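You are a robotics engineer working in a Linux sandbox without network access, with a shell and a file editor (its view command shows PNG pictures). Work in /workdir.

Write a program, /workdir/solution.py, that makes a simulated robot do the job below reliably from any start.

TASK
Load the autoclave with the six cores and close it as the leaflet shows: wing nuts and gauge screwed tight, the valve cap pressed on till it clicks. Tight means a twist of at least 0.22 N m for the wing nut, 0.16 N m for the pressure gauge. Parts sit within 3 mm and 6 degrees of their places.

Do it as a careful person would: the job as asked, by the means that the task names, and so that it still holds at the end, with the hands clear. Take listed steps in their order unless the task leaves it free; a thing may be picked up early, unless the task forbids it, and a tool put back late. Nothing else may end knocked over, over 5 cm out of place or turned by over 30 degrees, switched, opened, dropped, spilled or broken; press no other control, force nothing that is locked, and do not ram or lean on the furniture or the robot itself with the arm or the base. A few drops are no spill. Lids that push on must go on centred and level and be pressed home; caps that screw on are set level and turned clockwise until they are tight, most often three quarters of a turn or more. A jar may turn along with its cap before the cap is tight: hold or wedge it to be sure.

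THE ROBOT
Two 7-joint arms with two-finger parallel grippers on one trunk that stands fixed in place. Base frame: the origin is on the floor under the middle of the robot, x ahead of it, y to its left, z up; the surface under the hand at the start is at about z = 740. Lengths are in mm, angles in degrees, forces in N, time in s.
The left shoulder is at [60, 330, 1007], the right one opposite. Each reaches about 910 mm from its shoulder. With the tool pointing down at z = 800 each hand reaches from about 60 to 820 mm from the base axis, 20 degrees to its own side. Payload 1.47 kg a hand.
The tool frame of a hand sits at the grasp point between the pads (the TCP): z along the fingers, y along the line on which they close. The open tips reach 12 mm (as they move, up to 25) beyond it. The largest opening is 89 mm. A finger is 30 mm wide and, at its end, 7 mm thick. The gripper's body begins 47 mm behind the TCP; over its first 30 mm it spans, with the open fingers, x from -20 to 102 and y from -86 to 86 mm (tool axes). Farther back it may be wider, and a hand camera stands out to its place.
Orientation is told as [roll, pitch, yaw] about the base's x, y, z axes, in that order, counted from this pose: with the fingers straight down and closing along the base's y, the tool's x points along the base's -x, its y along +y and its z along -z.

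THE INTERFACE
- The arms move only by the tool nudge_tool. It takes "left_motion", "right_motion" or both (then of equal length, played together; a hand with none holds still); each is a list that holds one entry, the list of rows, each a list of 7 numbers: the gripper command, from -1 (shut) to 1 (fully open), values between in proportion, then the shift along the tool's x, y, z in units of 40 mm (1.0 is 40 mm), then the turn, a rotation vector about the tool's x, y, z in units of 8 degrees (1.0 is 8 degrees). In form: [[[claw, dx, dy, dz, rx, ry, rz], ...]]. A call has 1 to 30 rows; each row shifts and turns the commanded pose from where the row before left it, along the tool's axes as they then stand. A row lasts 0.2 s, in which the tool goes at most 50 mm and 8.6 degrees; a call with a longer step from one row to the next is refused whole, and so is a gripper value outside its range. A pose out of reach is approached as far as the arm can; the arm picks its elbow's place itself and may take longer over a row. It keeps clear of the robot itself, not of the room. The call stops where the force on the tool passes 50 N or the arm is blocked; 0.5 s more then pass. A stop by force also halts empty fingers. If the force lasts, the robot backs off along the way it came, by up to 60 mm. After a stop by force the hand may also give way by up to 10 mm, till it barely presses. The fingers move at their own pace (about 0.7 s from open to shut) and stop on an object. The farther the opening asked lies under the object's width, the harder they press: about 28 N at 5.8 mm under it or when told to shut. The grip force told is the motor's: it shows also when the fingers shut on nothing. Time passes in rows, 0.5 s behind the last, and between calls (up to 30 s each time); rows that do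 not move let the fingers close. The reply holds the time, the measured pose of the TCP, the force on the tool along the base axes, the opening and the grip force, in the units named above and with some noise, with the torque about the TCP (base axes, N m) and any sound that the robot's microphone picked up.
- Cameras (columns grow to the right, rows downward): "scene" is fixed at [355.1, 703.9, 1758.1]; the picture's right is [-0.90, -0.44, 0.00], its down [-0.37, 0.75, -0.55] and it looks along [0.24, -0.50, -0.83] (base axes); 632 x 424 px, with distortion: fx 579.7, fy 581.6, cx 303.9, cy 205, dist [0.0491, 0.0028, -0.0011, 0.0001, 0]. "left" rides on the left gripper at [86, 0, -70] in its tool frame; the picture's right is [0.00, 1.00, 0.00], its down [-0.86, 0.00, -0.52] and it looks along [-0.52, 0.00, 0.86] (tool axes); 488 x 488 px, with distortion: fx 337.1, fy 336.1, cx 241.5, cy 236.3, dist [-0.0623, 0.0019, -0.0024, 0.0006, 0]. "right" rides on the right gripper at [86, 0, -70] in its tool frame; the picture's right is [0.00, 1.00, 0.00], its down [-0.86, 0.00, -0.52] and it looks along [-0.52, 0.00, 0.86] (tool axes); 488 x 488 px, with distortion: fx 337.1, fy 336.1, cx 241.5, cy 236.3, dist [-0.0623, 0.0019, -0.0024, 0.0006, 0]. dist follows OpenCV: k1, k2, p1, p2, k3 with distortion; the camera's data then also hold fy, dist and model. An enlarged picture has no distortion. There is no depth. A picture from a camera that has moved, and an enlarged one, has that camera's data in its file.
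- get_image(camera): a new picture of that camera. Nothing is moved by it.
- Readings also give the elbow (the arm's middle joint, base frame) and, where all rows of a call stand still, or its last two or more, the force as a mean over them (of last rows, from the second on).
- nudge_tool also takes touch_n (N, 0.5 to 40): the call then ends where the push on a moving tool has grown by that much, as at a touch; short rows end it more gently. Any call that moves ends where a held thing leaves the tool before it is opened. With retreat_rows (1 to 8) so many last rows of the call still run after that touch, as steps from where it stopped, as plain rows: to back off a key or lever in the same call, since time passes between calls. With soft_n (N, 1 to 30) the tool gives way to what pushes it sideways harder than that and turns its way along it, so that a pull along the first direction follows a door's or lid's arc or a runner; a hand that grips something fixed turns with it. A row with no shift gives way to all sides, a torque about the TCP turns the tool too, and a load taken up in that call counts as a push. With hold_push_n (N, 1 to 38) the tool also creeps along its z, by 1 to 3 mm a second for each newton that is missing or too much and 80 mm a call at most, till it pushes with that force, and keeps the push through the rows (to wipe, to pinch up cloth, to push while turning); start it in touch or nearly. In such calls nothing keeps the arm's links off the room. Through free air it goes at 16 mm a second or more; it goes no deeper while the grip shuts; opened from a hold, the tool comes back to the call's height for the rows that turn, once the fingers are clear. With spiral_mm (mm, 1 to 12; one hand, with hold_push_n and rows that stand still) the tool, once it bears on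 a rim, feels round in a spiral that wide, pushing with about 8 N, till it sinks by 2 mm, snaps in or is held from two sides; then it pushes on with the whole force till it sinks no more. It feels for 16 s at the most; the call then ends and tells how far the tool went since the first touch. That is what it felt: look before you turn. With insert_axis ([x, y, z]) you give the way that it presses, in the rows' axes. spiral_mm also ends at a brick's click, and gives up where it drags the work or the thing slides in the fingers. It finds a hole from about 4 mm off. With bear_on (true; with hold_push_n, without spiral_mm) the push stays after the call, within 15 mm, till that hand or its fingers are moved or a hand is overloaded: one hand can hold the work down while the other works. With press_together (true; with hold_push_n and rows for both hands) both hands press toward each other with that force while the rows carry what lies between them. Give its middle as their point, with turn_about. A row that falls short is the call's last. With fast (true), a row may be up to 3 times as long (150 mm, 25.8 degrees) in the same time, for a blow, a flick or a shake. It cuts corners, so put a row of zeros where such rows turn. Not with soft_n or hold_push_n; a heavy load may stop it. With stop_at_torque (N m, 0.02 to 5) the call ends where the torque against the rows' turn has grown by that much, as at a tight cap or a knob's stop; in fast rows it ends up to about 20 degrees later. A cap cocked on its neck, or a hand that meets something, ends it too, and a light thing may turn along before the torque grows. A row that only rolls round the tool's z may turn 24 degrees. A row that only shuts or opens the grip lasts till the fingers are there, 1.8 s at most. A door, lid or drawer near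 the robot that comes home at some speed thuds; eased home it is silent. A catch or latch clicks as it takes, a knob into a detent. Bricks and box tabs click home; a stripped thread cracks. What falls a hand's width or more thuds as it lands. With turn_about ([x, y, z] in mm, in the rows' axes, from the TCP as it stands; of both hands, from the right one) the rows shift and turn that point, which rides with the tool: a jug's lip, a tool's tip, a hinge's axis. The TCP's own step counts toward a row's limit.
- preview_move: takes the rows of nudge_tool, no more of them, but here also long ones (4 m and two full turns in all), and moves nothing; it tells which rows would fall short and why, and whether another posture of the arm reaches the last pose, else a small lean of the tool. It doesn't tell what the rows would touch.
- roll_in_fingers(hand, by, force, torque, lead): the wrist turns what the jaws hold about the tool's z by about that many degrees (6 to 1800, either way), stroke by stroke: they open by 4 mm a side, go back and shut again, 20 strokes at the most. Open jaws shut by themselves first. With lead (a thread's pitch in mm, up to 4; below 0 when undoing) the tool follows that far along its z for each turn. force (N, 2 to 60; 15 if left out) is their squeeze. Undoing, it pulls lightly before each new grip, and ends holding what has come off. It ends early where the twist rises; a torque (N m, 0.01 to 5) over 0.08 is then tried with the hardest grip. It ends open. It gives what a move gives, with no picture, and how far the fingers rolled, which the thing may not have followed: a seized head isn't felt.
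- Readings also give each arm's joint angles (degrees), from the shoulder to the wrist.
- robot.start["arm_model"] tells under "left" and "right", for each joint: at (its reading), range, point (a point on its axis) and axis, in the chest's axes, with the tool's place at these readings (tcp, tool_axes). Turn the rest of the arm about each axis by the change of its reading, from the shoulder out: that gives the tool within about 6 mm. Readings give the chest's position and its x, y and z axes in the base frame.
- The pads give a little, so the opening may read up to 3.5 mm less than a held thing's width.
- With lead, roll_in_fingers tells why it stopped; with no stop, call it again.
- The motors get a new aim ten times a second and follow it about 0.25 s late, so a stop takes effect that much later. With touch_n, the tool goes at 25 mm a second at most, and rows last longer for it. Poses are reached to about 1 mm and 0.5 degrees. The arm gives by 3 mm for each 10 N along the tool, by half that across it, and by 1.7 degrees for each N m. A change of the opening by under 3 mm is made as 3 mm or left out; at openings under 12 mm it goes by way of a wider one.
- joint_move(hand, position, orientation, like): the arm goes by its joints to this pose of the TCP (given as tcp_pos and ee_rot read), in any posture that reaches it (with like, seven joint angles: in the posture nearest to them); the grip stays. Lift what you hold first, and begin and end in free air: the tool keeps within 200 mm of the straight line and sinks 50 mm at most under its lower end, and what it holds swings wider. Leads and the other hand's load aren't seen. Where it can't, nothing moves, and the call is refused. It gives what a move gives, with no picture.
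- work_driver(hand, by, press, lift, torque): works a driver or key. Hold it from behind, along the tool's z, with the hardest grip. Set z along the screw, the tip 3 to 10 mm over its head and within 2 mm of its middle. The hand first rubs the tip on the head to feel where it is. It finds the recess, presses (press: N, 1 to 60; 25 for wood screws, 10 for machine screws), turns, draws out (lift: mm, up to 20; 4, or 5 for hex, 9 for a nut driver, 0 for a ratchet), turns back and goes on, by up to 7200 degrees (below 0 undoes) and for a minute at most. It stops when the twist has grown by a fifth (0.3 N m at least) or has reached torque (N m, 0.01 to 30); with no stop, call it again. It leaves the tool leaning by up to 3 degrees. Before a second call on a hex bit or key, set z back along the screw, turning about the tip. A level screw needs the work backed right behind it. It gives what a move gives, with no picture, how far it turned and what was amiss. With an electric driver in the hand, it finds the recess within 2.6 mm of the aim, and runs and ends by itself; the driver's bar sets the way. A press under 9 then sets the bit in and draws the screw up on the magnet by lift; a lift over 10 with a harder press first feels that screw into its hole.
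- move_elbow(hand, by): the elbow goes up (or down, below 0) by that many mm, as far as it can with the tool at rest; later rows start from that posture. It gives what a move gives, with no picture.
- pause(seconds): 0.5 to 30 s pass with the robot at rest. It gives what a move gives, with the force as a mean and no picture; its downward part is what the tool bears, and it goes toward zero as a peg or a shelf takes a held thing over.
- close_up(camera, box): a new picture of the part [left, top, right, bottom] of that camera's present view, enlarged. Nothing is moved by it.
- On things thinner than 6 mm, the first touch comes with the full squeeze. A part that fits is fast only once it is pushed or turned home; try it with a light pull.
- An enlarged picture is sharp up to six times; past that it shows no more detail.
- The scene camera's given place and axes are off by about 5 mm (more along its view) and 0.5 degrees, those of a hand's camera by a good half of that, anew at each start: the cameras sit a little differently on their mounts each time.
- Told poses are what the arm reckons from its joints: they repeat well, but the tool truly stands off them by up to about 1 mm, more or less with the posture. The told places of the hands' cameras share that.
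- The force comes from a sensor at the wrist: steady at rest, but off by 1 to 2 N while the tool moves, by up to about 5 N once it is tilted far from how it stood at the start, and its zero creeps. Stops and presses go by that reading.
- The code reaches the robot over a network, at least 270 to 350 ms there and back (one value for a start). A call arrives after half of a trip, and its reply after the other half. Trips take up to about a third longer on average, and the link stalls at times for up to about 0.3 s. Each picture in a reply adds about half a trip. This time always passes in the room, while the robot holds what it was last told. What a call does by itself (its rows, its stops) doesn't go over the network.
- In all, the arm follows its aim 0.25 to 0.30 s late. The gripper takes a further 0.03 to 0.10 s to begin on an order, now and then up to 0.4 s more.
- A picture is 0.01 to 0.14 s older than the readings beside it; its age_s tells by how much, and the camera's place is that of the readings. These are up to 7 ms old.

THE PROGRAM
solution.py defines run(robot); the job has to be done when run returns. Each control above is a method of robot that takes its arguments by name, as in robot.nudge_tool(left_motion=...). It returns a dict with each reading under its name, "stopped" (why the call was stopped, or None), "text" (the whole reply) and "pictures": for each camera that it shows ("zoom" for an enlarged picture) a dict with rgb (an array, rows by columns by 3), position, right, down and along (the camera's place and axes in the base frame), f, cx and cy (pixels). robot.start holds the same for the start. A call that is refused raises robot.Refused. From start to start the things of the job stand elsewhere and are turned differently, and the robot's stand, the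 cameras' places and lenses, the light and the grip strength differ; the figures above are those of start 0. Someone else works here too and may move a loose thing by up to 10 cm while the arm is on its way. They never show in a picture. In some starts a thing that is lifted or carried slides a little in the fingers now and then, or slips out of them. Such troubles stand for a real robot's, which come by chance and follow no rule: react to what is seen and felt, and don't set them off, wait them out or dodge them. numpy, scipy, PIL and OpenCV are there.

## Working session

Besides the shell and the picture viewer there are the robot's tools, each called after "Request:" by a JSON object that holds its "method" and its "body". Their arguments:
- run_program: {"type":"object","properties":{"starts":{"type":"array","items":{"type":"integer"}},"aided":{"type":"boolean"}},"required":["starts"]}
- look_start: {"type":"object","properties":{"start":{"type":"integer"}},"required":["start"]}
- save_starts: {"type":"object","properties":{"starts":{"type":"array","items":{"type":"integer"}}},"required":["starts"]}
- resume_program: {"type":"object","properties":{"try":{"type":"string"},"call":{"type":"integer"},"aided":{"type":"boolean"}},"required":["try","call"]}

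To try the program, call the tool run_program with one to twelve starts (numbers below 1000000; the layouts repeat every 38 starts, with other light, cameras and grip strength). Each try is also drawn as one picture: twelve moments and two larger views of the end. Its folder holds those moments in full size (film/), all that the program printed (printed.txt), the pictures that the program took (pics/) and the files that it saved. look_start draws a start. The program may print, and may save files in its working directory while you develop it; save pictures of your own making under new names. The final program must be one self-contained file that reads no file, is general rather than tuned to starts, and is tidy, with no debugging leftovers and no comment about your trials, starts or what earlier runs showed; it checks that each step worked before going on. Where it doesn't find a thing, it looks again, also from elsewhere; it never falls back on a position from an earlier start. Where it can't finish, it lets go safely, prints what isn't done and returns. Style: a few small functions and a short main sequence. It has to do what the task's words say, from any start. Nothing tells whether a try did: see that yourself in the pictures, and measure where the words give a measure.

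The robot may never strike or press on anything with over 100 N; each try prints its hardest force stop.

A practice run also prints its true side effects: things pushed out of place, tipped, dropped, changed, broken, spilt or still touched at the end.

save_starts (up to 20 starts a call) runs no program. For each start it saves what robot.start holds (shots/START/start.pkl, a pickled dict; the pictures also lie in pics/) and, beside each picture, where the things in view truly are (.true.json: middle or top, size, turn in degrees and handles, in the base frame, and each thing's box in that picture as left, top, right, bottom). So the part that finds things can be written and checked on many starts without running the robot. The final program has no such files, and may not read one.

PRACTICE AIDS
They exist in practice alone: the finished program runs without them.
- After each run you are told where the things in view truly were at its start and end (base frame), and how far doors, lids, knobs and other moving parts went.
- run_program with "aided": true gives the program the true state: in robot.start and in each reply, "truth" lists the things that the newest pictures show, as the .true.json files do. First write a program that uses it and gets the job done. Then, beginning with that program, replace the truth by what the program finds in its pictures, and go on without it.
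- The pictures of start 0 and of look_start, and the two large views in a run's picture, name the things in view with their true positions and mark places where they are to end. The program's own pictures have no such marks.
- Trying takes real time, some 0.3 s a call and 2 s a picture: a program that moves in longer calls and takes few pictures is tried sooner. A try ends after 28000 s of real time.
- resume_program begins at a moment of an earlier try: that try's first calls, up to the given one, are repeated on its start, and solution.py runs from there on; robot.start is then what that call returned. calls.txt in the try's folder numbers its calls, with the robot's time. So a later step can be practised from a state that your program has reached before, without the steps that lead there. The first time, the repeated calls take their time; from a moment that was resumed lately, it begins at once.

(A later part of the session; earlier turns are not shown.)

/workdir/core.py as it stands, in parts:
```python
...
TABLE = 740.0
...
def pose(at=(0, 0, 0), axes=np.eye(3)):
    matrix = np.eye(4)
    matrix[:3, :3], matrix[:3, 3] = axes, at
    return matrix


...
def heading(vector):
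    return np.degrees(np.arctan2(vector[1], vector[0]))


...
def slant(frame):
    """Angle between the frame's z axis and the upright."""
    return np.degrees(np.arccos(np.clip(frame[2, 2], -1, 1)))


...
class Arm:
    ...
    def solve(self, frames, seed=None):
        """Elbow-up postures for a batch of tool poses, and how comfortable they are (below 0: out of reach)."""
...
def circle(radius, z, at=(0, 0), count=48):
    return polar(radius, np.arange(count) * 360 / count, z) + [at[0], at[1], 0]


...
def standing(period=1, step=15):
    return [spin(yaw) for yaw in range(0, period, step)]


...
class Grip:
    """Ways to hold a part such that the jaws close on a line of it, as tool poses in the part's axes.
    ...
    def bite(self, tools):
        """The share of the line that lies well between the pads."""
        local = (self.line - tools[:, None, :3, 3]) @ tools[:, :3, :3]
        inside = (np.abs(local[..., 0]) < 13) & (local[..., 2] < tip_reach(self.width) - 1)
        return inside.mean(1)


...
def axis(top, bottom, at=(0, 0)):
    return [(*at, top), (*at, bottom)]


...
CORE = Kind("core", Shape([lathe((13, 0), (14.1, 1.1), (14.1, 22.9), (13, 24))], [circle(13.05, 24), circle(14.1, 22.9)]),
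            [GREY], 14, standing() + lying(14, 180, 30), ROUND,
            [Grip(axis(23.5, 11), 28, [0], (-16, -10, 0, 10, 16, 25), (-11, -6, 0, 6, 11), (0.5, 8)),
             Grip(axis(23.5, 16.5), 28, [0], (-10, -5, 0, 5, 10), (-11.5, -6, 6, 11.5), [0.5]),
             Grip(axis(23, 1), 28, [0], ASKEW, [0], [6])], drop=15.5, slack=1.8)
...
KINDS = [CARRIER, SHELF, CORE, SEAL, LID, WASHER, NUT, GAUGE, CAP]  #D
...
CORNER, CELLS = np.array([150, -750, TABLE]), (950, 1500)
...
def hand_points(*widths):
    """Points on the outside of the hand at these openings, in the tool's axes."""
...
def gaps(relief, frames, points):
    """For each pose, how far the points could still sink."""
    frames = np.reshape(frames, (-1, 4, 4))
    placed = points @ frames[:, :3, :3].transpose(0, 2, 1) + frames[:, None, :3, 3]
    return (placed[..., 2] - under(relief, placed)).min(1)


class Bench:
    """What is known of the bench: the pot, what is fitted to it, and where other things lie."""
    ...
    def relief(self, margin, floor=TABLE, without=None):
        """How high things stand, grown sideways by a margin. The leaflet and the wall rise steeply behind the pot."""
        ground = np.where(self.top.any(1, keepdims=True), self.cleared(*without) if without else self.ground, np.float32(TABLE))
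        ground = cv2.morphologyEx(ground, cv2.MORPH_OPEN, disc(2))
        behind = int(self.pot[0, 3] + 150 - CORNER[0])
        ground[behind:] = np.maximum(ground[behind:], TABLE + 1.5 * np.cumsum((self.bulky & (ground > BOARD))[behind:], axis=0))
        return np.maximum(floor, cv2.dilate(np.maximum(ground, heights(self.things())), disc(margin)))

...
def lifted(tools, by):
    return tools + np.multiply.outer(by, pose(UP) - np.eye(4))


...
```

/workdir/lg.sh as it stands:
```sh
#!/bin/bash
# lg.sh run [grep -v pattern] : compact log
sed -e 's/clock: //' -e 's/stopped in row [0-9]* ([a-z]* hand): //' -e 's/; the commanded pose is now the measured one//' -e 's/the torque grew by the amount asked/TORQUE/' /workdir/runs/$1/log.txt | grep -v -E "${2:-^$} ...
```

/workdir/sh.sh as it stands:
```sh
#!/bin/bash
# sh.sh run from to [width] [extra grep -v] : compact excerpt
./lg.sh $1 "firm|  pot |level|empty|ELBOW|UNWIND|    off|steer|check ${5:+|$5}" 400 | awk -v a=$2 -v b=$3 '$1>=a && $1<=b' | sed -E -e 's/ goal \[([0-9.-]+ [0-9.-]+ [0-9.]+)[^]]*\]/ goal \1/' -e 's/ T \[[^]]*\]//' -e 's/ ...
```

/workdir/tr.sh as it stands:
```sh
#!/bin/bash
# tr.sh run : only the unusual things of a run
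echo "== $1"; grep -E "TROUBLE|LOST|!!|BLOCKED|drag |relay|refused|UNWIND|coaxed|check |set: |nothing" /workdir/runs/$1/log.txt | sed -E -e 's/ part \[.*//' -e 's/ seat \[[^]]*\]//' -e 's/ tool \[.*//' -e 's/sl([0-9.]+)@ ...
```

Request:
{"method": "run_program", "body": {"starts": [11,1,0,2,3,4]}}

```text
start 11: the program ran to its end; ended at 3678 s after 1747 calls; force stops 0; side effects: none; picture: runs/046_start11/film.png
truly, at the start (base frame, mm): lower carrier middle [773.0, 127.0, 779.0], turned 45.0 degrees; core shelf middle [571.0, 102.0, 754.0], turned 72.0 degrees; concrete core middle [508.0, 9.0, 752.0], turned -20.0 degrees; concrete core middle [453.0, 188.0, 752.0], turned -66.0 degrees; concrete core middle [446.0, 22.0, 752.0], turned -115.0 degrees; concrete core middle [669.0, 117.0, 752.0], turned 1.0 degrees; concrete core middle [638.0, 256.0, 752.0], turned -144.0 degrees; concrete core middle [553.0, 285.0, 752.0], turned 139.0 degrees; red seal middle [767.0, 320.0, 744.0], turned -81.0 degrees; autoclave lid middle [836.0, -158.0, 760.0], turned -4.0 degrees; thick washer middle [500.0, -264.0, 757.0], turned -81.0 degrees; thick washer middle [508.0, -314.0, 757.0], turned -81.0 degrees; thick washer middle [516.0, -363.0, 757.0], turned -81.0 degrees; thick washer middle [524.0, -412.0, 757.0], turned -81.0 degrees; wing nut middle [715.0, -350.0, 748.0], turned 170.0 degrees; wing nut middle [425.0, -233.0, 748.0], turned 70.0 degrees
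truly, at the end (base frame, mm): lower carrier middle [648.0, -41.0, 799.0], turned 30.0 degrees; core shelf middle [649.0, -41.0, 808.0], turned 30.0 degrees; concrete core middle [676.0, -41.0, 810.0], turned -9.0 degrees; concrete core middle [634.0, -16.0, 776.0], turned 16.0 degrees; concrete core middle [635.0, -66.0, 776.0], turned 105.0 degrees; concrete core middle [677.0, -42.0, 776.0], turned -38.0 degrees; concrete core middle [635.0, -17.0, 810.0], turned 139.0 degrees; concrete core middle [635.0, -65.0, 810.0], turned 176.0 degrees; red seal middle [648.0, -40.0, 844.0], turned -120.0 degrees; autoclave lid middle [647.0, -40.0, 868.0], turned -90.0 degrees; thick washer middle [601.0, 6.0, 856.0], turned 147.0 degrees; thick washer middle [694.0, 7.0, 856.0], turned -143.0 degrees; thick washer middle [695.0, -86.0, 856.0], turned -23.0 degrees; thick washer middle [602.0, -87.0, 856.0], turned -42.0 degrees; wing nut middle [601.0, 7.0, 869.0], turned -135.0 degrees; wing nut middle [695.0, -87.0, 869.0], turned 51.0 degrees
The autoclave is loaded and closed.

start 1: the program ran to its end; ended at 1179 s after 621 calls; force stops 0; side effects: none; picture: runs/046_start1/film.png
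truly, at the start (base frame, mm): lower carrier middle [513.0, -72.0, 779.0], turned -64.0 degrees; core shelf middle [790.0, 388.0, 754.0], turned 73.0 degrees; concrete core middle [724.0, 297.0, 752.0], turned 102.0 degrees; concrete core middle [475.0, 164.0, 752.0], turned -15.0 degrees; concrete core middle [591.0, 285.0, 752.0], turned 55.0 degrees; concrete core middle [582.0, 144.0, 752.0], turned 179.0 degrees; concrete core middle [772.0, -18.0, 752.0], turned -72.0 degrees; concrete core middle [667.0, 85.0, 752.0], turned -161.0 degrees; red seal middle [747.0, 186.0, 744.0], turned 82.0 degrees; autoclave lid middle [810.0, -171.0, 760.0], turned -160.0 degrees; thick washer middle [467.0, -190.0, 757.0], turned -82.0 degrees; thick washer middle [474.0, -239.0, 757.0], turned -82.0 degrees; thick washer middle [481.0, -289.0, 757.0], turned -82.0 degrees; thick washer middle [488.0, -338.0, 757.0], turned -82.0 degrees; wing nut middle [501.0, 108.0, 748.0], turned 121.0 degrees; wing nut middle [595.0, -240.0, 748.0], turned -99.0 degrees
truly, at the end (base frame, mm): lower carrier middle [648.0, -40.0, 799.0], turned -90.0 degrees; core shelf middle [648.0, -39.0, 808.0], turned -90.0 degrees; concrete core middle [676.0, -39.0, 810.0], turned 76.0 degrees; concrete core middle [635.0, -16.0, 776.0], turned -108.0 degrees; concrete core middle [634.0, -15.0, 810.0], turned -34.0 degrees; concrete core middle [633.0, -63.0, 776.0], turned 27.0 degrees; concrete core middle [772.0, -18.0, 752.0], turned -72.0 degrees; concrete core middle [675.0, -40.0, 776.0], turned -17.0 degrees; red seal middle [747.0, 186.0, 744.0], turned 82.0 degrees; autoclave lid middle [810.0, -171.0, 760.0], turned -160.0 degrees; thick washer middle [467.0, -190.0, 757.0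], turned -82.0 degrees; thick washer middle [474.0, -239.0, 757.0], turned -82.0 degrees; thick washer middle [481.0, -289.0, 757.0], turned -82.0 degrees; thick washer middle [488.0, -338.0, 757.0], turned -82.0 degrees; wing nut middle [501.0, 108.0, 748.0], turned 121.0 degrees; wing nut middle [595.0, -240.0, 748.0], turned -99.0 degrees
Not done: loading the cores; seal, lid and washers; wing nuts; gauge; valve cap (the core lies where no hand can take it).

start 0: the program ran to its end; ended at 2890 s after 1434 calls; force stops 0; side effects: none; picture: runs/046_start0/film.png
truly, at the start (base frame, mm): lower carrier middle [702.0, 234.0, 779.0], turned 91.0 degrees; core shelf middle [563.0, 230.0, 754.0], turned -80.0 degrees; concrete core middle [428.0, 194.0, 752.0], turned -5.0 degrees; concrete core middle [394.0, 127.0, 752.0], turned 60.0 degrees; concrete core middle [764.0, 63.0, 752.0], turned -125.0 degrees; concrete core middle [496.0, 324.0, 752.0], turned 135.0 degrees; concrete core middle [356.0, 270.0, 752.0], turned 90.0 degrees; concrete core middle [487.0, 398.0, 752.0], turned -171.0 degrees; red seal middle [672.0, 415.0, 744.0], turned -92.0 degrees; autoclave lid middle [734.0, -139.0, 760.0], turned 88.0 degrees; thick washer middle [435.0, -113.0, 757.0], turned -98.0 degrees; thick washer middle [428.0, -163.0, 757.0], turned -98.0 degrees; thick washer middle [421.0, -212.0, 757.0], turned -98.0 degrees; thick washer middle [413.0, -262.0, 757.0], turned -98.0 degrees; wing nut middle [382.0, 57.0, 748.0], turned 174.0 degrees; wing nut middle [426.0, -48.0, 748.0], turned 67.0 degrees
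truly, at the end (base frame, mm): lower carrier middle [549.0, 59.0, 799.0], turned -89.0 degrees; core shelf middle [549.0, 59.0, 808.0], turned 31.0 degrees; concrete core middle [577.0, 59.0, 810.0], turned -38.0 degrees; concrete core middle [534.0, 84.0, 776.0], turned 66.0 degrees; concrete core middle [534.0, 34.0, 776.0], turned 165.0 degrees; concrete core middle [535.0, 82.0, 810.0], turned 36.0 degrees; concrete core middle [536.0, 35.0, 810.0], turned 122.0 degrees; concrete core middle [577.0, 60.0, 776.0], turned 76.0 degrees; red seal middle [548.0, 60.0, 844.0], turned -40.0 degrees; autoclave lid middle [549.0, 60.0, 868.0], turned -90.0 degrees; thick washer middle [502.0, 13.0, 856.0], turned -174.0 degrees; thick washer middle [501.0, 106.0, 856.0], turned 152.0 degrees; thick washer middle [594.0, 107.0, 856.0], turned 127.0 degrees; thick washer middle [595.0, 14.0, 856.0], turned -73.0 degrees; wing nut middle [595.0, 107.0, 870.0], turned 19.0 degrees; wing nut middle [595.0, 13.0, 869.0], turned -2.0 degrees
The autoclave is loaded and closed.

start 2: the program ran to its end; ended at 3044 s after 1477 calls; force stops 1, the hardest at 53 N; side effects: clave nut2 is still touched; picture: runs/046_start2/film.png
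truly, at the start (base frame, mm): lower carrier middle [596.0, 152.0, 779.0], turned -146.0 degrees; core shelf middle [356.0, 168.0, 754.0], turned 64.0 degrees; concrete core middle [462.0, 391.0, 752.0], turned 59.0 degrees; concrete core middle [473.0, 214.0, 752.0], turned 146.0 degrees; concrete core middle [383.0, -19.0, 752.0], turned 167.0 degrees; concrete core middle [378.0, 406.0, 752.0], turned 138.0 degrees; concrete core middle [444.0, 499.0, 752.0], turned 161.0 degrees; concrete core middle [387.0, 340.0, 752.0], turned 52.0 degrees; red seal middle [588.0, 337.0, 744.0], turned 45.0 degrees; autoclave lid middle [720.0, -217.0, 760.0], turned -86.0 degrees; thick washer middle [349.0, -211.0, 757.0], turned -88.0 degrees; thick washer middle [351.0, -261.0, 757.0], turned -88.0 degrees; thick washer middle [352.0, -311.0, 757.0], turned -88.0 degrees; thick washer middle [354.0, -361.0, 757.0], turned -88.0 degrees; wing nut middle [464.0, -118.0, 748.0], turned 138.0 degrees; wing nut middle [560.0, -250.0, 748.0], turned -58.0 degrees
truly, at the end (base frame, mm): lower carrier middle [499.0, 10.0, 799.0], turned -90.0 degrees; core shelf middle [499.0, 10.0, 808.0], turned 31.0 degrees; concrete core middle [528.0, 10.0, 776.0], turned -40.0 degrees; concrete core middle [484.0, 34.0, 810.0], turned -110.0 degrees; concrete core middle [487.0, -15.0, 810.0], turned 18.0 degrees; concrete core middle [528.0, 11.0, 810.0], turned 6.0 degrees; concrete core middle [485.0, 34.0, 776.0], turned 170.0 degrees; concrete core middle [484.0, -14.0, 776.0], turned 59.0 degrees; red seal middle [498.0, 10.0, 844.0], turned -52.0 degrees; autoclave lid middle [499.0, 10.0, 868.0], turned -90.0 degrees; wing nut middle [545.0, 57.0, 870.0], turned 171.0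 degrees; wing nut middle [451.0, -37.0, 870.0], turned -71.0 degrees; wing nut middle [91.0, 47.0, 152.0], turned 53.0 degrees; pressure gauge middle [549.0, -355.0, 759.0], turned 97.0 degrees; valve cap middle [615.0, -107.0, 753.0], turned 110.0 degrees; parts board middle [379.0, -283.0, 749.0], turned -87.0 degrees
Not done: wing nuts; gauge; valve cap (no loose wing nut is to be seen).

start 3: the program ran to its end; ended at 4199 s after 1950 calls; force stops 0; side effects: none; picture: runs/046_start3/film.png
truly, at the start (base frame, mm): lower carrier middle [746.0, 103.0, 779.0], turned -67.0 degrees; core shelf middle [510.0, 213.0, 754.0], turned -30.0 degrees; concrete core middle [405.0, 314.0, 752.0], turned 107.0 degrees; concrete core middle [523.0, 481.0, 752.0], turned 154.0 degrees; concrete core middle [403.0, 120.0, 752.0], turned -94.0 degrees; concrete core middle [653.0, 393.0, 752.0], turned -37.0 degrees; concrete core middle [535.0, 422.0, 752.0], turned -136.0 degrees; concrete core middle [472.0, 346.0, 752.0], turned -171.0 degrees; red seal middle [666.0, 253.0, 744.0], turned -171.0 degrees; autoclave lid middle [604.0, -215.0, 760.0], turned 178.0 degrees; thick washer middle [433.0, -194.0, 757.0], turned -100.0 degrees; thick washer middle [424.0, -243.0, 757.0], turned -100.0 degrees; thick washer middle [416.0, -292.0, 757.0], turned -100.0 degrees; thick washer middle [407.0, -341.0, 757.0], turned -100.0 degrees; wing nut middle [461.0, 86.0, 748.0], turned 38.0 degrees; wing nut middle [493.0, 31.0, 748.0], turned 131.0 degrees
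truly, at the end (base frame, mm): lower carrier middle [599.0, 9.0, 799.0], turned 150.0 degrees; core shelf middle [600.0, 9.0, 808.0], turned 30.0 degrees; concrete core middle [586.0, -16.0, 810.0], turned 171.0 degrees; concrete core middle [586.0, 33.0, 810.0], turned 56.0 degrees; concrete core middle [628.0, 9.0, 810.0], turned -126.0 degrees; concrete core middle [628.0, 9.0, 776.0], turned -67.0 degrees; concrete core middle [585.0, 34.0, 776.0], turned -122.0 degrees; concrete core middle [586.0, -15.0, 776.0], turned -34.0 degrees; red seal middle [597.0, 9.0, 844.0], turned 0.0 degrees; autoclave lid middle [598.0, 9.0, 868.0], turned -90.0 degrees; thick washer middle [551.0, 56.0, 856.0], turned 56.0 degrees; thick washer middle [644.0, 57.0, 856.0], turned 64.0 degrees; thick washer middle [552.0, -37.0, 856.0], turned -168.0 degrees; thick washer middle [645.0, -36.0, 856.0], turned -69.0 degrees; wing nut middle [645.0, 57.0, 869.0], turned 39.0 degrees; wing nut middle [645.0, -37.0, 869.0], turned -133.0 degrees
The autoclave is loaded and closed.

start 4: the program ran to its end; ended at 3184 s after 1524 calls; force stops 0; side effects: none; picture: runs/046_start4/film.png
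truly, at the start (base frame, mm): lower carrier middle [734.0, 130.0, 779.0], turned 94.0 degrees; core shelf middle [437.0, -22.0, 754.0], turned -176.0 degrees; concrete core middle [631.0, 469.0, 752.0], turned 84.0 degrees; concrete core middle [517.0, 169.0, 752.0], turned -22.0 degrees; concrete core middle [570.0, 371.0, 752.0], turned -156.0 degrees; concrete core middle [461.0, 332.0, 752.0], turned -83.0 degrees; concrete core middle [398.0, 169.0, 752.0], turned -60.0 degrees; concrete core middle [733.0, 215.0, 752.0], turned -30.0 degrees; red seal middle [712.0, 323.0, 744.0], turned -100.0 degrees; autoclave lid middle [668.0, -238.0, 760.0], turned -86.0 degrees; thick washer middle [434.0, -145.0, 757.0], turned -92.0 degrees; thick washer middle [432.0, -194.0, 757.0], turned -92.0 degrees; thick washer middle [430.0, -244.0, 757.0], turned -92.0 degrees; thick washer middle [428.0, -294.0, 757.0], turned -92.0 degrees; wing nut middle [625.0, -113.0, 748.0], turned 47.0 degrees; wing nut middle [501.0, -375.0, 748.0], turned 129.0 degrees
truly, at the end (base frame, mm): lower carrier middle [599.0, 10.0, 799.0], turned 150.0 degrees; core shelf middle [600.0, 10.0, 808.0], turned -89.0 degrees; concrete core middle [627.0, 10.0, 810.0], turned 59.0 degrees; concrete core middle [585.0, 33.0, 776.0], turned 57.0 degrees; concrete core middle [628.0, 11.0, 776.0], turned 104.0 degrees; concrete core middle [586.0, -15.0, 810.0], turned 55.0 degrees; concrete core middle [584.0, 34.0, 810.0], turned 35.0 degrees; concrete core middle [586.0, -14.0, 776.0], turned -165.0 degrees; red seal middle [598.0, 10.0, 844.0], turned -23.0 degrees; autoclave lid middle [598.0, 10.0, 868.0], turned -90.0 degrees; thick washer middle [644.0, 57.0, 856.0], turned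 -145.0 degrees; thick washer middle [551.0, 56.0, 856.0], turned -93.0 degrees; thick washer middle [552.0, -37.0, 856.0], turned 169.0 degrees; thick washer middle [645.0, -36.0, 856.0], turned 147.0 degrees; wing nut middle [645.0, 57.0, 869.0], turned 18.0 degrees; wing nut middle [551.0, 57.0, 869.0], turned 36.0 degrees
The autoclave is loaded and closed.
```

```bash
cd /workdir; ./tr.sh 046_start1 170; ./tr.sh 046_start2 170
```

```text
== 046_start1
405 TROUBLE the core lies where no hand can take it
417 check core [-8.8 -22.0 -48.0 sl23.2] 0.61
427 TROUBLE the core lies where no hand can take it
439 check core [-10.0 -20.5 -49.8 sl20.0] 0.59
448 TROUBLE the core lies where no hand can take it
460 check core [-9.6 -18.8 -49.2 sl25.6] 0.63
469 TROUBLE the core lies where no hand can take it
481 check core [-9.5 -19.2 -49.5 sl24.9] 0.62
490 TROUBLE the core lies where no hand can take it
502 check core [-9.1 -20.7 -48.6 sl23.0] 0.6
511 TROUBLE the core lies where no hand can take it
523 check core [-14.8 -23.8 -51.0 sl0.0] 0.53
532 TROUBLE the core lies where no hand can take it
544 check core [-10.3 -22.2 -50.5 sl17.2] 0.59
553 TROUBLE the core lies where no hand can take it
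565 check core [-15.5 -23.0 -52.4 sl0.0] 0.53
574 TROUBLE the core lies where no hand can take it
586 check core [-8.9 -20.4 -48.8 sl23.1] 0.59
595 TROUBLE the core lies where no hand can take it
607 check core [-15.5 -23.1 -52.3 sl0.0] 0.54
616 TROUBLE the core lies where no hand can take it
619 LOST the core lies where no hand can take it
== 046_start2
303 TROUBLE the jaws have missed the core
311 UNWIND
317 check core [29.0 -0.2 -52.0 sl0.0] 0.52
364 inspect core [257.62 521.81 754. ] nothing
  tries: 17.1 18.3 5.1
716 plan wing nut left cost 0.0 of 36 relay 330.0 -65.0 sl90
727 BLOCKED [ 37.1 11.6 18.9 122.3 -5.3 46.8 31.2] left [335.7 -69.6 858.6 sl179.8] clock: 1369.3 stopped in row 17 (left hand): the held thing left the tool; the command
728 TROUBLE the hand's move was cut short
739 check wing nut [48.2 43.8 20.3 sl0.0] 0.35
750 plan wing nut left cost 0.38 of 76 relay 330.0 -65.0 sl90
784 plan wing nut left cost 2.36 of 38 relay 330.0 -65.0 sl0
  tries: 0.8 0.1
919 TROUBLE the wing nut did not come up
931 check wing nut [-49.3 43.7 25.3 sl0.3] 0.35
938 plan wing nut left cost 0.73 of 8 relay 525.0 205.0 sl90
968 plan wing nut left cost 2.17 of 24 relay 525.0 205.0 sl0
981 UNWIND
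983 refused [330.0 480.0 1020.0 sl180.0] [ -23.8 70.7 58.6 47.4 -175.5 -95.2 82. ] it found no way there; nothing moved
985 refused [330.0 480.0 1020.0 sl180.0] [ -27.4 51.7 53. 65.7 -146.2 -59.4 68.8] it found no way there; nothing moved
987 refused [330.0 480.0 1020.0 sl180.0] [ -35.3 37.1 56.5 78.7 -137.2 -22. 71.5] it found no way there; nothing moved
989 refused [330.0 480.0 1020.0 sl180.0] [ 1. 15.2 -0.2 91.1 -104.1 -6.9 65.8] it found no way there; nothing moved
992 !! heard: thud
992 BLOCKED [ 19.8 -15.4 -35.2 148.6 42.3 36.5 -90.4] left [469.9 358.6 903.2 sl144.3] clock: 1981.4 heard: thud stopped in row 13 (left hand): the held thing left the to
993 !! heard: thud
993 TROUBLE the hand's move was cut short
1004 check wing nut [-49.9 48.4 25.3 sl0.1] 0.31
1007 inspect wing nut [470.3 357.9 903.4] nothing
1016 plan wing nut right cost 3.39 of 71 relay 330.0 -95.0 sl0
  tries: -0.4 0.6
1137 UNWIND
1139 refused [330.0 -480.0 1020.0 sl180.0] [ -40.7 2.7 30.1 117.8 -127.9 -36.3 99.4] it found no way there; nothing moved
1141 refused [330.0 -480.0 1020.0 sl180.0] [-42.8 -7.8 26.8 123.5 -92.2 -6.4 72.4] it found no way there; nothing moved
1216 inspect wing nut [384.62 191.81 748. ] nothing
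1219 inspect wing nut [332.98 136.47 750.95] nothing
1224 inspect wing nut [ 615.72 -104.69 740. ] nothing
1233 inspect wing nut [917.3 -29.77 740. ] nothing
1269 inspect wing nut [884.53 -1.57 748. ] nothing
1273 UNWIND
1283 inspect wing nut [836.53 102.43 748. ] nothing
1286 inspect wing nut [584.98 39.93 740. ] nothing
1290 inspect wing nut [277.18 19.24 740. ] nothing
1295 inspect wing nut [718.09 -59.46 740. ] nothing
1298 inspect wing nut [769.31 -30. 740. ] nothing
1303 inspect wing nut [313.02 561.41 740. ] nothing
1346 inspect wing nut [748.67 129.26 750.95] nothing
1351 inspect wing nut [573.19 -15.11 740. ] nothing
1356 inspect wing nut [607.22 7.01 740. ] nothing
1361 inspect wing nut [ 612.17 -109.6 740. ] nothing
1366 inspect wing nut [301.28 15.32 740. ] nothing
1371 inspect wing nut [702.37 -30. 740. ] nothing
1374 inspect wing nut [762.05 -30. 740. ] nothing
1379 inspect wing nut [285.59 189.36 740. ] nothing
1384 inspect wing nut [797.69 -30. 740. ] nothing
1435 inspect wing nut [469.9 104.19 740. ] nothing
1436 UNWIND
1441 inspect wing nut [524.09 104.87 740. ] nothing
1444 inspect wing nut [410. 76.91 740. ] nothing
1447 inspect wing nut [615.32 6.96 740. ] nothing
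1452 inspect wing nut [ 615. -106.94 740. ] nothing
1455 inspect wing nut [731.71 -30. 740. ] nothing
1458 inspect wing nut [773.07 -30. 740. ] nothing
1461 inspect wing nut [812.89 -28.88 740. ] nothing
1475 inspect wing nut [578.86 495.95 740. ] nothing
1475 LOST no loose wing nut is to be seen
```

```bash
cd /workdir && grep -n -E "\[77[0-9]\.[0-9] -[12][0-9]" runs/045_start1/log.txt | head -8 | cut -c1-220; ./sh.sh 046_start1 385 420 200; grep -E "empty" runs/046_start1/log.txt | tail -12 | awk '{printf "%s ",$3}'
```

```text
227: 421 inspect core [771.01 -19.2  754.  ] score 0.92 [772.0 -18.2 740.0 sl0.0@0 hx0.0]
228: 424   fit [771.5 -18.2 739.4 sl0.2@107 hx2.5] 0.91
 385 miss [0.01 0.04 3.61]
 385 set: rise -3.0 gap 0.6 part [633.0 -15.5 797.8 sl0.1@105 hx118.8] goal 633.0 -15.5 797.2 left [638.7 -23.6 842.4 sl179.6@29 hx-61.1] w 28.1 F [0.2 0.1 0.6] 731.5 TOUCH
 397 tray [-0.5 0.8 -46.0 sl0.0@54 hx-0.3] -> [-0.6 0.8 -46.0 sl0.0@-14 hx-0.5] 0.74 core in tray [-13.43 23.83 4.02]
 402 inspect core [771.44 -19. 754. ] score 0.92 [771.4 -19.0 740.0 sl0.0@0 hx0.0]
 405 fit [771.7 -18.5 739.6 sl0.3@96 hx0.7] 0.89
 405 TROUBLE the core lies where no hand can take it
 420 inspect core [755.3 -68.8 882.1] score 0.84 [772.3 -17.8 740.0 sl0.0@0 hx0.0]
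0.25 0.24 0.6 0.61 0.59 0.6 0.61 0.55 0.56 0.61 0.6 0.57 
```

```bash
cd /workdir && ./sh.sh 046_start2 905 1030 210
```

```text
 907 fit [696.7 -88.9 748.0 sl89.9@-146 hx-55.9] 0.68
 907 plan wing nut left cost 1.78 of 97 direct tool [679.5 -100.5 768.8 sl135.1@34 hx34.1] in part [0.0 -20.8 20.8 sl135.0@90 hx-90.0]
 912 hover [696.7 -89.1 747.7 sl89.9@-146 hx-56.3] 0.89
 915 miss [0.26 0.44 0.89]
 917 shut left [679.8 -100.3 768.6 sl135.0@34 hx34.1] err [0.36 0.34 0.98] w 38.0 F [-0.28 -1.32 1.42] 1812.6
 918 !! the held thing left the tool
 919 TROUBLE the wing nut did not come up
 935 inspect wing nut [679.7 -99.6 793.5] score 0.77 [698.1 -81.4 748.0 sl90.0@15 hx105.0]
 938 fit [696.7 -81.4 748.5 sl89.8@14 hx104.0] 0.85
 938 plan wing nut left cost 0.73 of 8 relay [525.0 205.0 748.0 sl90.0@125 hx-145.1] tool [705.9 -73.2 769.5 sl162.1@-76 hx-76.0] in part [1.0 -21.7 11.0 sl90.0@90 hx-0.0]
 943 hover [696.6 -80.4 748.3 sl89.7@14 hx103.9] 0.75
 946 miss [0.47 0.02 0.51]
 947 shut left [706.3 -72.2 769.8 sl161.8@-76 hx-76.2] err [0.47 0.02 0.41] w 22.0 F [-0.72 -1.34 0.61] 1884.7
 951 in hand [-1.0 10.3 22.3 sl91.3@-89 hx1.0] 0.87
 955 miss [-0.3 0.58 0.49]
 958 miss [ 0.7 -1.02 3.99]
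 958 set: rise -3.0 gap 1.0 part [525.8 203.9 749.1 sl90.4@125 hx35.3] goal 525.0 205.0 748.0 left [520.1 213.3 771.1 sl178.3@-50 hx36.3] w 22.0 F [-0.5 -1. 1. ] 1908.8 TOUCH
 965 inspect wing nut [518.73 213.98 748. ] score 0.8 [526.2 204.5 748.0 sl90.0@120 hx-150.0]
 968 fit [527.9 205.5 747.7 sl90.5@126 hx-144.1] 0.91
 968 plan wing nut left cost 2.17 of 24 relay [525.0 205.0 740.0 sl0.0@0 hx0.0] tool [515.7 227.0 766.1 sl170.6@-141 hx126.1] in part [-3.0 -18.6 24.4 sl90.0@82 hx50.7]
 971 hover [528.3 205.2 747.7 sl90.0@125 hx-144.7] 0.79
 974 miss [0.12 0.08 1.34]
 976 shut left [518.3 228.4 767.7 sl171.1@-143 hx126.1] err [2.02 1.58 2.88] w 38.3 F [0.37 0.13 6.02] 1948.8
 981 in hand [-25.7 -0.0 19.1 sl91.8@4 hx93.5] 0.82
 983 refused [330.0 480.0 1020.0 sl180.0@0 hx30.0] [ -23.8 70.7 58.6 47.4 -175.5 -95.2 82. ] it found no way there; nothing moved
 984 STAGE [ -27.4 51.7 53. 65.7 -146.2 -59.4 68.8] [604.2 91.9 1080.7 sl109.4@-81 hx-130.0] None False
 985 refused [330.0 480.0 1020.0 sl180.0@0 hx30.0] [ -27.4 51.7 53. 65.7 -146.2 -59.4 68.8] it found no way there; nothing moved
 986 STAGE [ -35.3 37.1 56.5 78.7 -137.2 -22. 71.5] [710.1 109.4 1151.1 sl105.2@-43 hx-108.4] None False
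 987 refused [330.0 480.0 1020.0 sl180.0@0 hx30.0] [ -35.3 37.1 56.5 78.7 -137.2 -22. 71.5] it found no way there; nothing moved
 988 STAGE [ 1. 15.2 -0.2 91.1 -104.1 -6.9 65.8] [755.6 217.3 1163.2 sl107.9@-8 hx-75.2] None False
 989 refused [330.0 480.0 1020.0 sl180.0@0 hx30.0] [ 1. 15.2 -0.2 91.1 -104.1 -6.9 65.8] it found no way there; nothing moved
 990 STAGE [ -3.6 -1.5 -5.5 107.3 -69.1 21. 44.2] [691.0 448.4 1206.3 sl112.2@30 hx-28.4] None False
 992 !! heard: thud
 992 !! the held thing left the tool
 992 BLOCKED [ 19.8 -15.4 -35.2 148.6 42.3 36.5 -90.4] left [469.9 358.6 903.2 sl144.3@-51 hx-39.9] w 0.0 F [-1.2 -1.2 1.2] 1981.4 heard: thud the held thing left the tool
 993 !! heard: thud
 993 TROUBLE the hand's move was cut short
1007 inspect wing nut [470.3 357.9 903.4] nothing
1012 inspect wing nut [ 294.98 -339.53 748. ] score 0.81 [305.5 -345.0 748.0 sl90.0@150 hx-120.0]
1016 fit [305.7 -345.3 748.0 sl90.3@148 hx-122.2] 0.82
1016 plan wing nut right cost 3.39 of 71 relay [330.0 -95.0 740.0 sl0.0@0 hx0.0] tool [286.6 -333.3 767.5 sl179.7@-32 hx147.8] in part [0.0 19.6 22.4 sl90.0@-90 hx-85.9]
1020 hover [306.1 -345.4 747.8 sl90.0@148 hx-122.3] 0.76
1023 miss [-0.79 0.2 0.27]
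1024 shut right [286.2 -333.1 767.5 sl179.9@148 hx147.7] err [-0.89 0.3 0.17] w 38.0 F [-0.65 -0.96 -1.23] 2048.2
1030 in hand [-23.9 0.4 19.6 sl89.6@1 hx-89.0] 0.75
```

```bash
cd /workdir && sed -n '976,982p' runs/046_start2/calls.txt | cut -c1-250; grep -E "^ (977|978|979|980|981|982) " runs/046_start2/log.txt | cut -c1-260; echo; grep -h -E "UNWIND|ELBOW" runs/04[56]_*/log.txt | awk '{print $2}' | sort | uniq -c; grep -h -E "UNWIND" runs/04[56]_*/log.txt | sed -E 's/\(array\(\[\[//; s/\]\]\), array\(/ | /; s/ +/ /g; s/\.[0-9]+//g; s/,//g' | cut -c1-110 | awk '{ if ($0 ~ /./) print }' | shuf -n 25 --random-source=solution.py
```

```text
976 1948.8 s nudge_tool
977 1950.3 s nudge_tool
978 1957.4 s nudge_tool
979 1959.6 s nudge_tool
980 1960.7 s nudge_tool
981 1961.0 s close_up
982 1964.1 s nudge_tool
 981     firm [-27.8 0.2 20.6 sl89.6@2 hx91.8] 0.5 slid [-25.7 -0.0 19.1 sl91.8@4 hx93.5] 0.82
 981   in hand [-24.6 -2.3 20.6 sl89.6@0 hx90.2] -> [-25.7 -0.0 19.1 sl91.8@4 hx93.5] 0.82
 981 UNWIND [ -13.9   73.7   21.    46.3 -149.7  -94.7   59.3] (array([[  -7.83,   34.94,    0.49,   98.02,   45.89,   90.7 , -138.24]]), array([11.76]))

    147 ELBOW
     24 UNWIND
 875 UNWIND [123 64 -55 146 61. -9 38] 49 15  -0 143  -105 49  156 | [-6]))
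1436 UNWIND [-101. 6 118 142 42 32 -97] 16 -2 0 141 50 36 -102 | [28]))
1273 UNWIND [ 115 11 -107 143 -33 29 90] 9 -2 -0 141 -49 36 101 | [28]))
 679 UNWIND [ 74 -12 -83 150 -5 35 -106] -7 -1 0 149 15 36 -123 | [26]))
 990 UNWIND [ 93 -8 -74 128. 44 29 -97] 15 -1  0 126 55 35 -104 | [27]))
 801 UNWIND [-37 -8 82 140 -37 30 92] 46 -0 -0 139 -49 36 101 | [28]))
 190 UNWIND [-39. -6 79 140 -42 32. 96] 41 -0 -0 139 -50 36 101 | [28]))
 546 UNWIND [ 73 -13 -83 141 29 27 -87] -11 -0 0 139 50.  36 -101 | [28]))
 161 UNWIND [-103. 12 115 145 33 29 -90] 11 -5 0  143 49 37 -102 | [30]))
1080 UNWIND [ 38 27 -39 113 -118 -56 62] 17 0 0 138 49 36 -100 | [28]))
1390 UNWIND [ 76 48 -31 136 85 -37 2] 29  16 -0 143  -105 51 157 | [-7]))
1331 UNWIND [-79 -11 104 111 14 49 -10] 29 3 -0 111 -0 48 0 | [52]))
1296 UNWIND [-24 -5 79. 140 -42. 32 96] 55 -0  -0 139 -49 36 101 | [28]))
 968 UNWIND [-110 -21 168 126. -61 68 136] 59 21 -0  125 -64  71 137 | [12]))
 801 UNWIND [-144 24 158 148 44. 32 -99] 12  -22 0 146  55  39 -107 | [29]))
 761 UNWIND [ 48 50 -11 45 153. -58. -102] 37 18 -0 101 -50 37 97 | [30]))
1045 UNWIND [-61 -9 94 138 -36 30 92] 34 1  -0 137 -49 36 101 | [29]))
 264 UNWIND [-38 -9 88 139 -36 30 92. ] 51 0 -0 138 -49 36 101 | [29]))
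 311 UNWIND [ 108 -10 -81 137 57 22 -113] 24 -0 0 135 69 30 -120 | [17]))
 939 UNWIND [ 31 23 -25 110 149 -41 -86. ] -0 -1 -0 139 -50 36 102 | [28]))
 981 UNWIND [ -13 73 21. 46 -149 -94 59] -7 34 0 98 45 90  -138 | [11]))
1137 UNWIND [-29. 28 19 145 -42 -33 -3] 5 15 1 135 124 22 -146 | [-15.]))
 858 UNWIND [129 14 -85 124 -34 26 91] 48 2 -0 122 -55 36 104 | [28]))
 934 UNWIND [-104 -17 163 129 -63 69 138] 60 16 -0 129 -66 73 140 | [9]))
```

```bash
cd /workdir && sed -n '226,240p' runs/045_start1/log.txt | cut -c1-230; grep -E "^ +[0-9]+ (pot|calibrated)" runs/045_start1/log.txt runs/046_start1/log.txt | cut -c1-120
```

```text
 416   tray [1.4 0.7 -46.0 sl0.0@121 hx-2.1] -> [1.3 0.7 -46.0 sl0.0@-133 hx-2.2] 0.72 core in tray [-13.54  24.65   4.15]
 421 inspect core [771.01 -19.2  754.  ] score 0.92 [772.0 -18.2 740.0 sl0.0@0 hx0.0]
 424   fit [771.5 -18.2 739.4 sl0.2@107 hx2.5] 0.91
 424 drag core 5.29 left [769.2 -5.1 788.4 sl120.0@-80 hx-80.0] [30.   51.96  0.  ]
 427     off [  0.12  -0.56 102.3 ]
 428     off end [ -0.18   0.14 102.4 ]
 430     miss [0.62 0.44 6.5 ]
 430   on it left [769.8 -4.7 788.9 sl120.1@-80 hx-80.0] err [0. 0. 0.] w 0.0 F [ 1.7 -0.6  1.5] T [ 0.13  0.14 -0.16] clock: 834.0 stopped in row 4 (left hand): TOUCH
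 431   dragged left [799.0 48.2 784.9 sl120.1@-80 hx-80.0] err [-0.8   0.94 -4.  ] w 0.0 F [ 1.3 -0.6  1.3] T [ 0.2   0.14 -0.13] clock: 837.9
 431 TROUBLE the core lies where no hand can take it
 438   pot [647.0 -40.4 839.9 sl0.2@91 hx-0.2] 0.91
 442   pot [647.3 -40.3 840.0 sl0.1@92 hx-0.1] 0.86
 442     level [-14.2 -23.3 -51.9 sl0.0@-123 hx-1.4] 0.51 loose [0.44, 0.47, 0.43, 0.46, 0.54, 0.48, 0.49, 0.52, 0.45, 0.47, 0.49, 0.46]
 442   check core [-14.2 -23.3 -51.9 sl0.0@-123 hx-1.4] seat [-13.7 -23.1 -43.0 sl0.0@-133 hx-2.2] 0.51
 442     empty 0.65
runs/045_start1/log.txt:  32 pot 0.81 [647.8 -41.6 839.9 sl0.1@51 hx-0.1]
runs/045_start1/log.txt:  54 calibrated right [647.7 -40.8 839.9 sl0.1@39 hx0.1] 0.84 [-1.3 2.4 -2.0 sl0.4@-55 hx0.1]
runs/045_start1/log.txt:  78 calibrated left [647.2 -40.6 839.9 sl0.1@44 hx-0.1] 0.86 [0.3 4.1 5.6 sl0.3@-125 hx0.3]
runs/046_start1/log.txt:  32 pot 0.8 [647.9 -41.5 839.9 sl0.1@51 hx-0.1]
runs/046_start1/log.txt:  54 calibrated right [647.8 -40.8 839.9 sl0.1@40 hx0.1] 0.88 [-1.6 2.5 -2.1 sl0.5@-51 hx0.1]
runs/046_start1/log.txt:  78 calibrated left [647.2 -40.7 839.9 sl0.1@66 hx0.1] 0.84 [0.2 4.0 5.6 sl0.3@-126 hx0.1]
```

```bash
cd /workdir && cat > off.py <<'EOF'
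"""offline: bench from a pickle"""
import os,sys,time,pickle,core
from core import *
np.set_printoptions(precision=1,suppress=True,linewidth=200)
def desc(T): return f"[{T[0,3]:.0f} {T[1,3]:.0f} {T[2,3]:.0f} sl{slant(T):.0f}@{heading(T[:3,2]):.0f} hx{heading(T[:3,0]):.0f}]"
core.log=print;core.desc=desc;core.show=lambda *a:0
class Rb: start=pickle.load(open('/workdir/shots/0/start.pkl','rb'));Refused=Exception
def load(path):
    bench=Bench(Rb);D=pickle.load(open(path,'rb'));bench.pot=D['pot'];bench.fitted=[({k.name:k for k in KINDS}[n].shape,f) for n,f in D['fitted']]
    bench.ground=D['ground'].astype(np.float32);bench.bulky=D['bulky'];bench.top=D.get('top',bench.top);bench.working=[a for a in bench.arms if a.name==D['working']][0]
    for a,x in zip(bench.arms,D['arms']): a.mount,a.tint,a.opening,a.aim=x;a.pose=a.aim
    return bench
def picture(relief,path='v/a.png',marks=()):
    im=cv2.applyColorMap(np.uint8(np.clip((relief-TABLE)*2.2,0,255)),cv2.COLORMAP_JET)
    for m in marks: cv2.circle(im,(int(m[1]-CORNER[1]),int(m[0]-CORNER[0])),5,(255,255,255),-1)
    cv2.imwrite(path,cv2.resize(im[::-1,::-1],None,fx=.6,fy=.6))
EOF
ls runs/046_start1/*.pkl | tr '\n' ' '; cat > /tmp/d1.py <<'EOF'
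from off import *
b=load('runs/046_start1/bench397.pkl');fr=pose([771.7,-18.5,740])
R=b.relief(2,without=(CORE.shape,fr));picture(R,marks=[fr[:3,3]])
grip=CORE.grips[2];parts=np.tile(fr@CORE.turns,(len(grip.tools),1,1));tools=parts@np.repeat(grip.tools,len(CORE.turns),axis=0);hand=hand_points(28,40)
g=gaps(R,tools,hand);t2=lifted(tools,np.maximum(0,1.5-g));bite=grip.bite(np.linalg.inv(parts)@t2)
for i in np.flatnonzero((bite>.3)&(tools[:,2,2]<-.38)):
    print(desc(t2[i]),round(g[i],1),bite[i],[round(float(a.solve(lifted(t2[i:i+1],h))[1][0])) for a in b.arms for h in (0,110)])
EOF
PYTHONPATH=. python3 /tmp/d1.py | head -50
```

```text
runs/046_start1/bench117.pkl runs/046_start1/bench161.pkl runs/046_start1/bench212.pkl runs/046_start1/bench255.pkl runs/046_start1/bench323.pkl runs/046_start1/bench361.pkl runs/046_start1/bench397.pkl Traceback (most recent call last):
  File "/tmp/d1.py", line 1, in <module>
    from off import *
  File "/workdir/off.py", line 2, in <module>
    import os,sys,time,pickle,core
  File "/workdir/core.py", line 5, in <module>
    import cv2
ModuleNotFoundError: No module named 'cv2'
```

View /workdir/v/a.png

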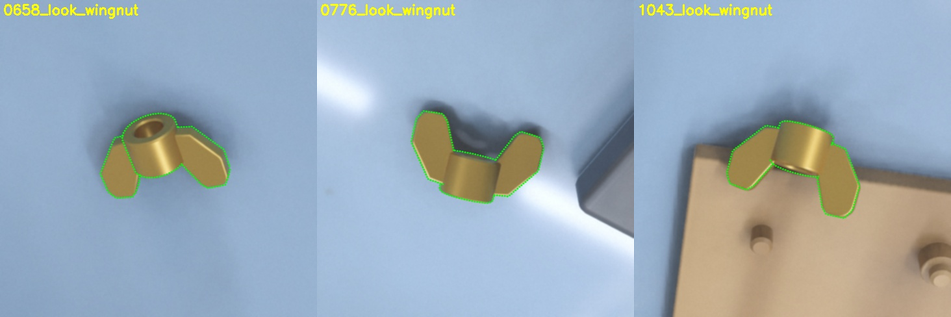

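```bash
cd /workdir && rm -f v/a.png; cp /tmp/d1.py d1.py; python3 d1.py | head -50
```

```text
[777 -27 775 sl148@120 hx-60] -5.9 0.44 [-99, -99, -99, -99]
[779 -25 775 sl148@135 hx-45] -5.9 0.44 [-99, -99, -99, -99]
[780 -23 770 sl148@150 hx-30] -1.0 0.64 [-99, -99, -99, -99]
[781 -21 770 sl148@165 hx-15] -1.0 0.64 [-99, -99, -99, -99]
[781 -18 770 sl148@180 hx-0] -1.0 0.64 [-99, -99, -99, -99]
[781 -16 770 sl148@-165 hx15] -1.0 0.64 [-99, -99, -99, -99]
[780 -14 770 sl148@-150 hx30] -1.0 0.64 [-99, -99, -99, -99]
[779 -12 770 sl148@-135 hx45] -1.0 0.64 [-99, -99, -99, -99]
[777 -10 770 sl148@-120 hx60] -1.0 0.64 [-99, -99, -99, -99]
[774 -9 770 sl148@-105 hx75] -1.0 0.64 [-99, -99, -99, -99]
[784 -22 775 sl135@165 hx-15] -8.3 0.4 [-99, -99, -99, -99]
[785 -18 775 sl135@180 hx-0] -8.3 0.4 [-99, -99, -99, -99]
[784 -15 775 sl135@-165 hx15] -8.3 0.4 [-99, -99, -99, -99]
[783 -12 775 sl135@-150 hx30] -8.3 0.4 [-99, -99, -99, -99]
[781 -9 775 sl135@-135 hx45] -8.3 0.4 [-99, -99, -99, -99]
[778 -7 775 sl135@-120 hx60] -8.3 0.4 [-99, -99, -99, -99]
[775 -6 775 sl135@-105 hx75] -8.3 0.4 [-99, -99, -99, -99]
[772 -6 775 sl135@-90 hx90] -8.3 0.4 [-99, -99, -99, -99]
[781 -18 770 sl148@180 hx180] -1.0 0.64 [-99, -99, -99, -99]
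[781 -16 770 sl148@-165 hx-165] -1.0 0.64 [-99, -99, -99, -99]
[780 -14 770 sl148@-150 hx-150] -1.0 0.64 [-99, -99, -99, -99]
[779 -12 770 sl148@-135 hx-135] -1.0 0.64 [-99, -99, -99, -99]
[777 -10 770 sl148@-120 hx-120] -1.0 0.64 [-99, -99, -99, -99]
[774 -9 770 sl148@-105 hx-105] -1.0 0.64 [-99, -99, -99, -99]
[777 -27 770 sl148@120 hx120] -1.0 0.64 [-99, -99, -99, -99]
[779 -25 770 sl148@135 hx135] -1.0 0.64 [-99, -99, -99, -99]
[780 -23 770 sl148@150 hx150] -1.0 0.64 [-99, -99, -99, -99]
[781 -21 770 sl148@165 hx165] -1.0 0.64 [-99, -99, -99, -99]
[785 -18 769 sl135@180 hx180] -2.8 0.6 [-99, -99, -99, -99]
[784 -15 769 sl135@-165 hx-165] -2.8 0.6 [-99, -99, -99, -99]
[783 -12 769 sl135@-150 hx-150] -2.8 0.6 [-99, -99, -99, -99]
[781 -9 769 sl135@-135 hx-135] -2.8 0.6 [-99, -99, -99, -99]
[778 -7 769 sl135@-120 hx-120] -2.8 0.6 [-99, -99, -99, -99]
[775 -6 769 sl135@-105 hx-105] -2.8 0.6 [-99, -99, -99, -99]
[772 -6 769 sl135@-90 hx-90] -2.8 0.6 [-99, -99, -99, -99]
[778 -30 769 sl135@120 hx120] -2.8 0.6 [-99, -99, -99, -99]
[781 -28 769 sl135@135 hx135] -2.8 0.6 [-99, -99, -99, -99]
[783 -25 769 sl135@150 hx150] -2.8 0.6 [-99, -99, -99, -99]
[784 -22 769 sl135@165 hx165] -2.8 0.6 [-99, -99, -99, -99]
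[787 -18 768 sl125@180 hx180] -3.7 0.64 [-99, -99, -99, -99]
[786 -15 768 sl125@-165 hx-165] -3.7 0.64 [-99, -99, -99, -99]
[779 -6 768 sl125@-120 hx-120] -3.7 0.64 [-99, -99, -99, -99]
[776 -4 768 sl125@-105 hx-105] -3.7 0.64 [-99, -99, -99, -99]
[772 -3 768 sl125@-90 hx-90] -3.7 0.64 [-99, -71, -99, -99]
[779 -31 771 sl125@120 hx120] -7.2 0.52 [-99, -99, -99, -99]
[782 -29 771 sl125@135 hx135] -7.2 0.52 [-99, -99, -99, -99]
[785 -26 771 sl125@150 hx150] -7.2 0.52 [-99, -99, -99, -99]
[786 -22 768 sl125@165 hx165] -3.7 0.64 [-99, -99, -99, -99]
```

View /workdir/v/a.png

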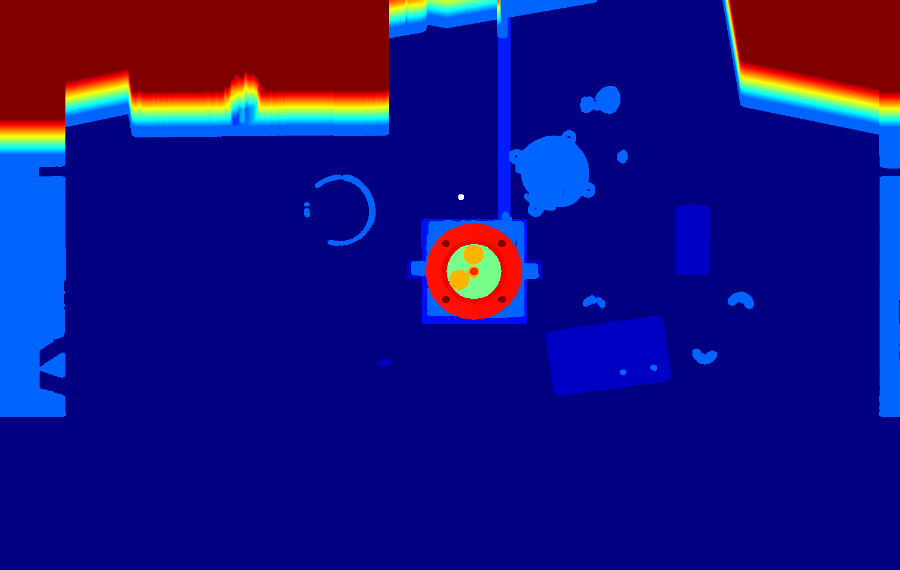

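```bash
cd /workdir && cat > d1.py <<'EOF'
from off import *
b=load('runs/046_start1/bench397.pkl');fr=pose([771.7,-18.5,740])
R=b.relief(2,without=(CORE.shape,fr))
grip=Grip(axis(23, 1), 28, [0], [s*t for s in (-1,1) for t in (10,20,32,45,55,65,72,80)], [0], [6]);turns=np.array(standing(360,5));parts=np.tile(fr@turns,(len(grip.tools),1,1));tools=parts@np.repeat(grip.tools,len(turns),axis=0);hand=hand_points(28,40)
g=gaps(R,tools,hand);t2=lifted(tools,np.maximum(0,1.5-g));bite=grip.bite(np.linalg.inv(parts)@t2)
E=np.array([a.solve(lifted(t2,h))[1] for a in b.arms for h in (0,110)]).T
for i in np.flatnonzero((g>-22)&(np.maximum(E[:,:2].min(1),E[:,2:].min(1))>-60)):
    print(desc(t2[i]),round(g[i],1),bite[i],E[i].round())
EOF
python3 d1.py | head -60
```

```text
[770 -2 771 sl115@-85 hx-85] -9.3 0.56 [ -4.  29. -99. -99.]
[770 -1 773 sl108@-85 hx-85] -14.2 0.4 [-15.  21. -99. -99.]
```

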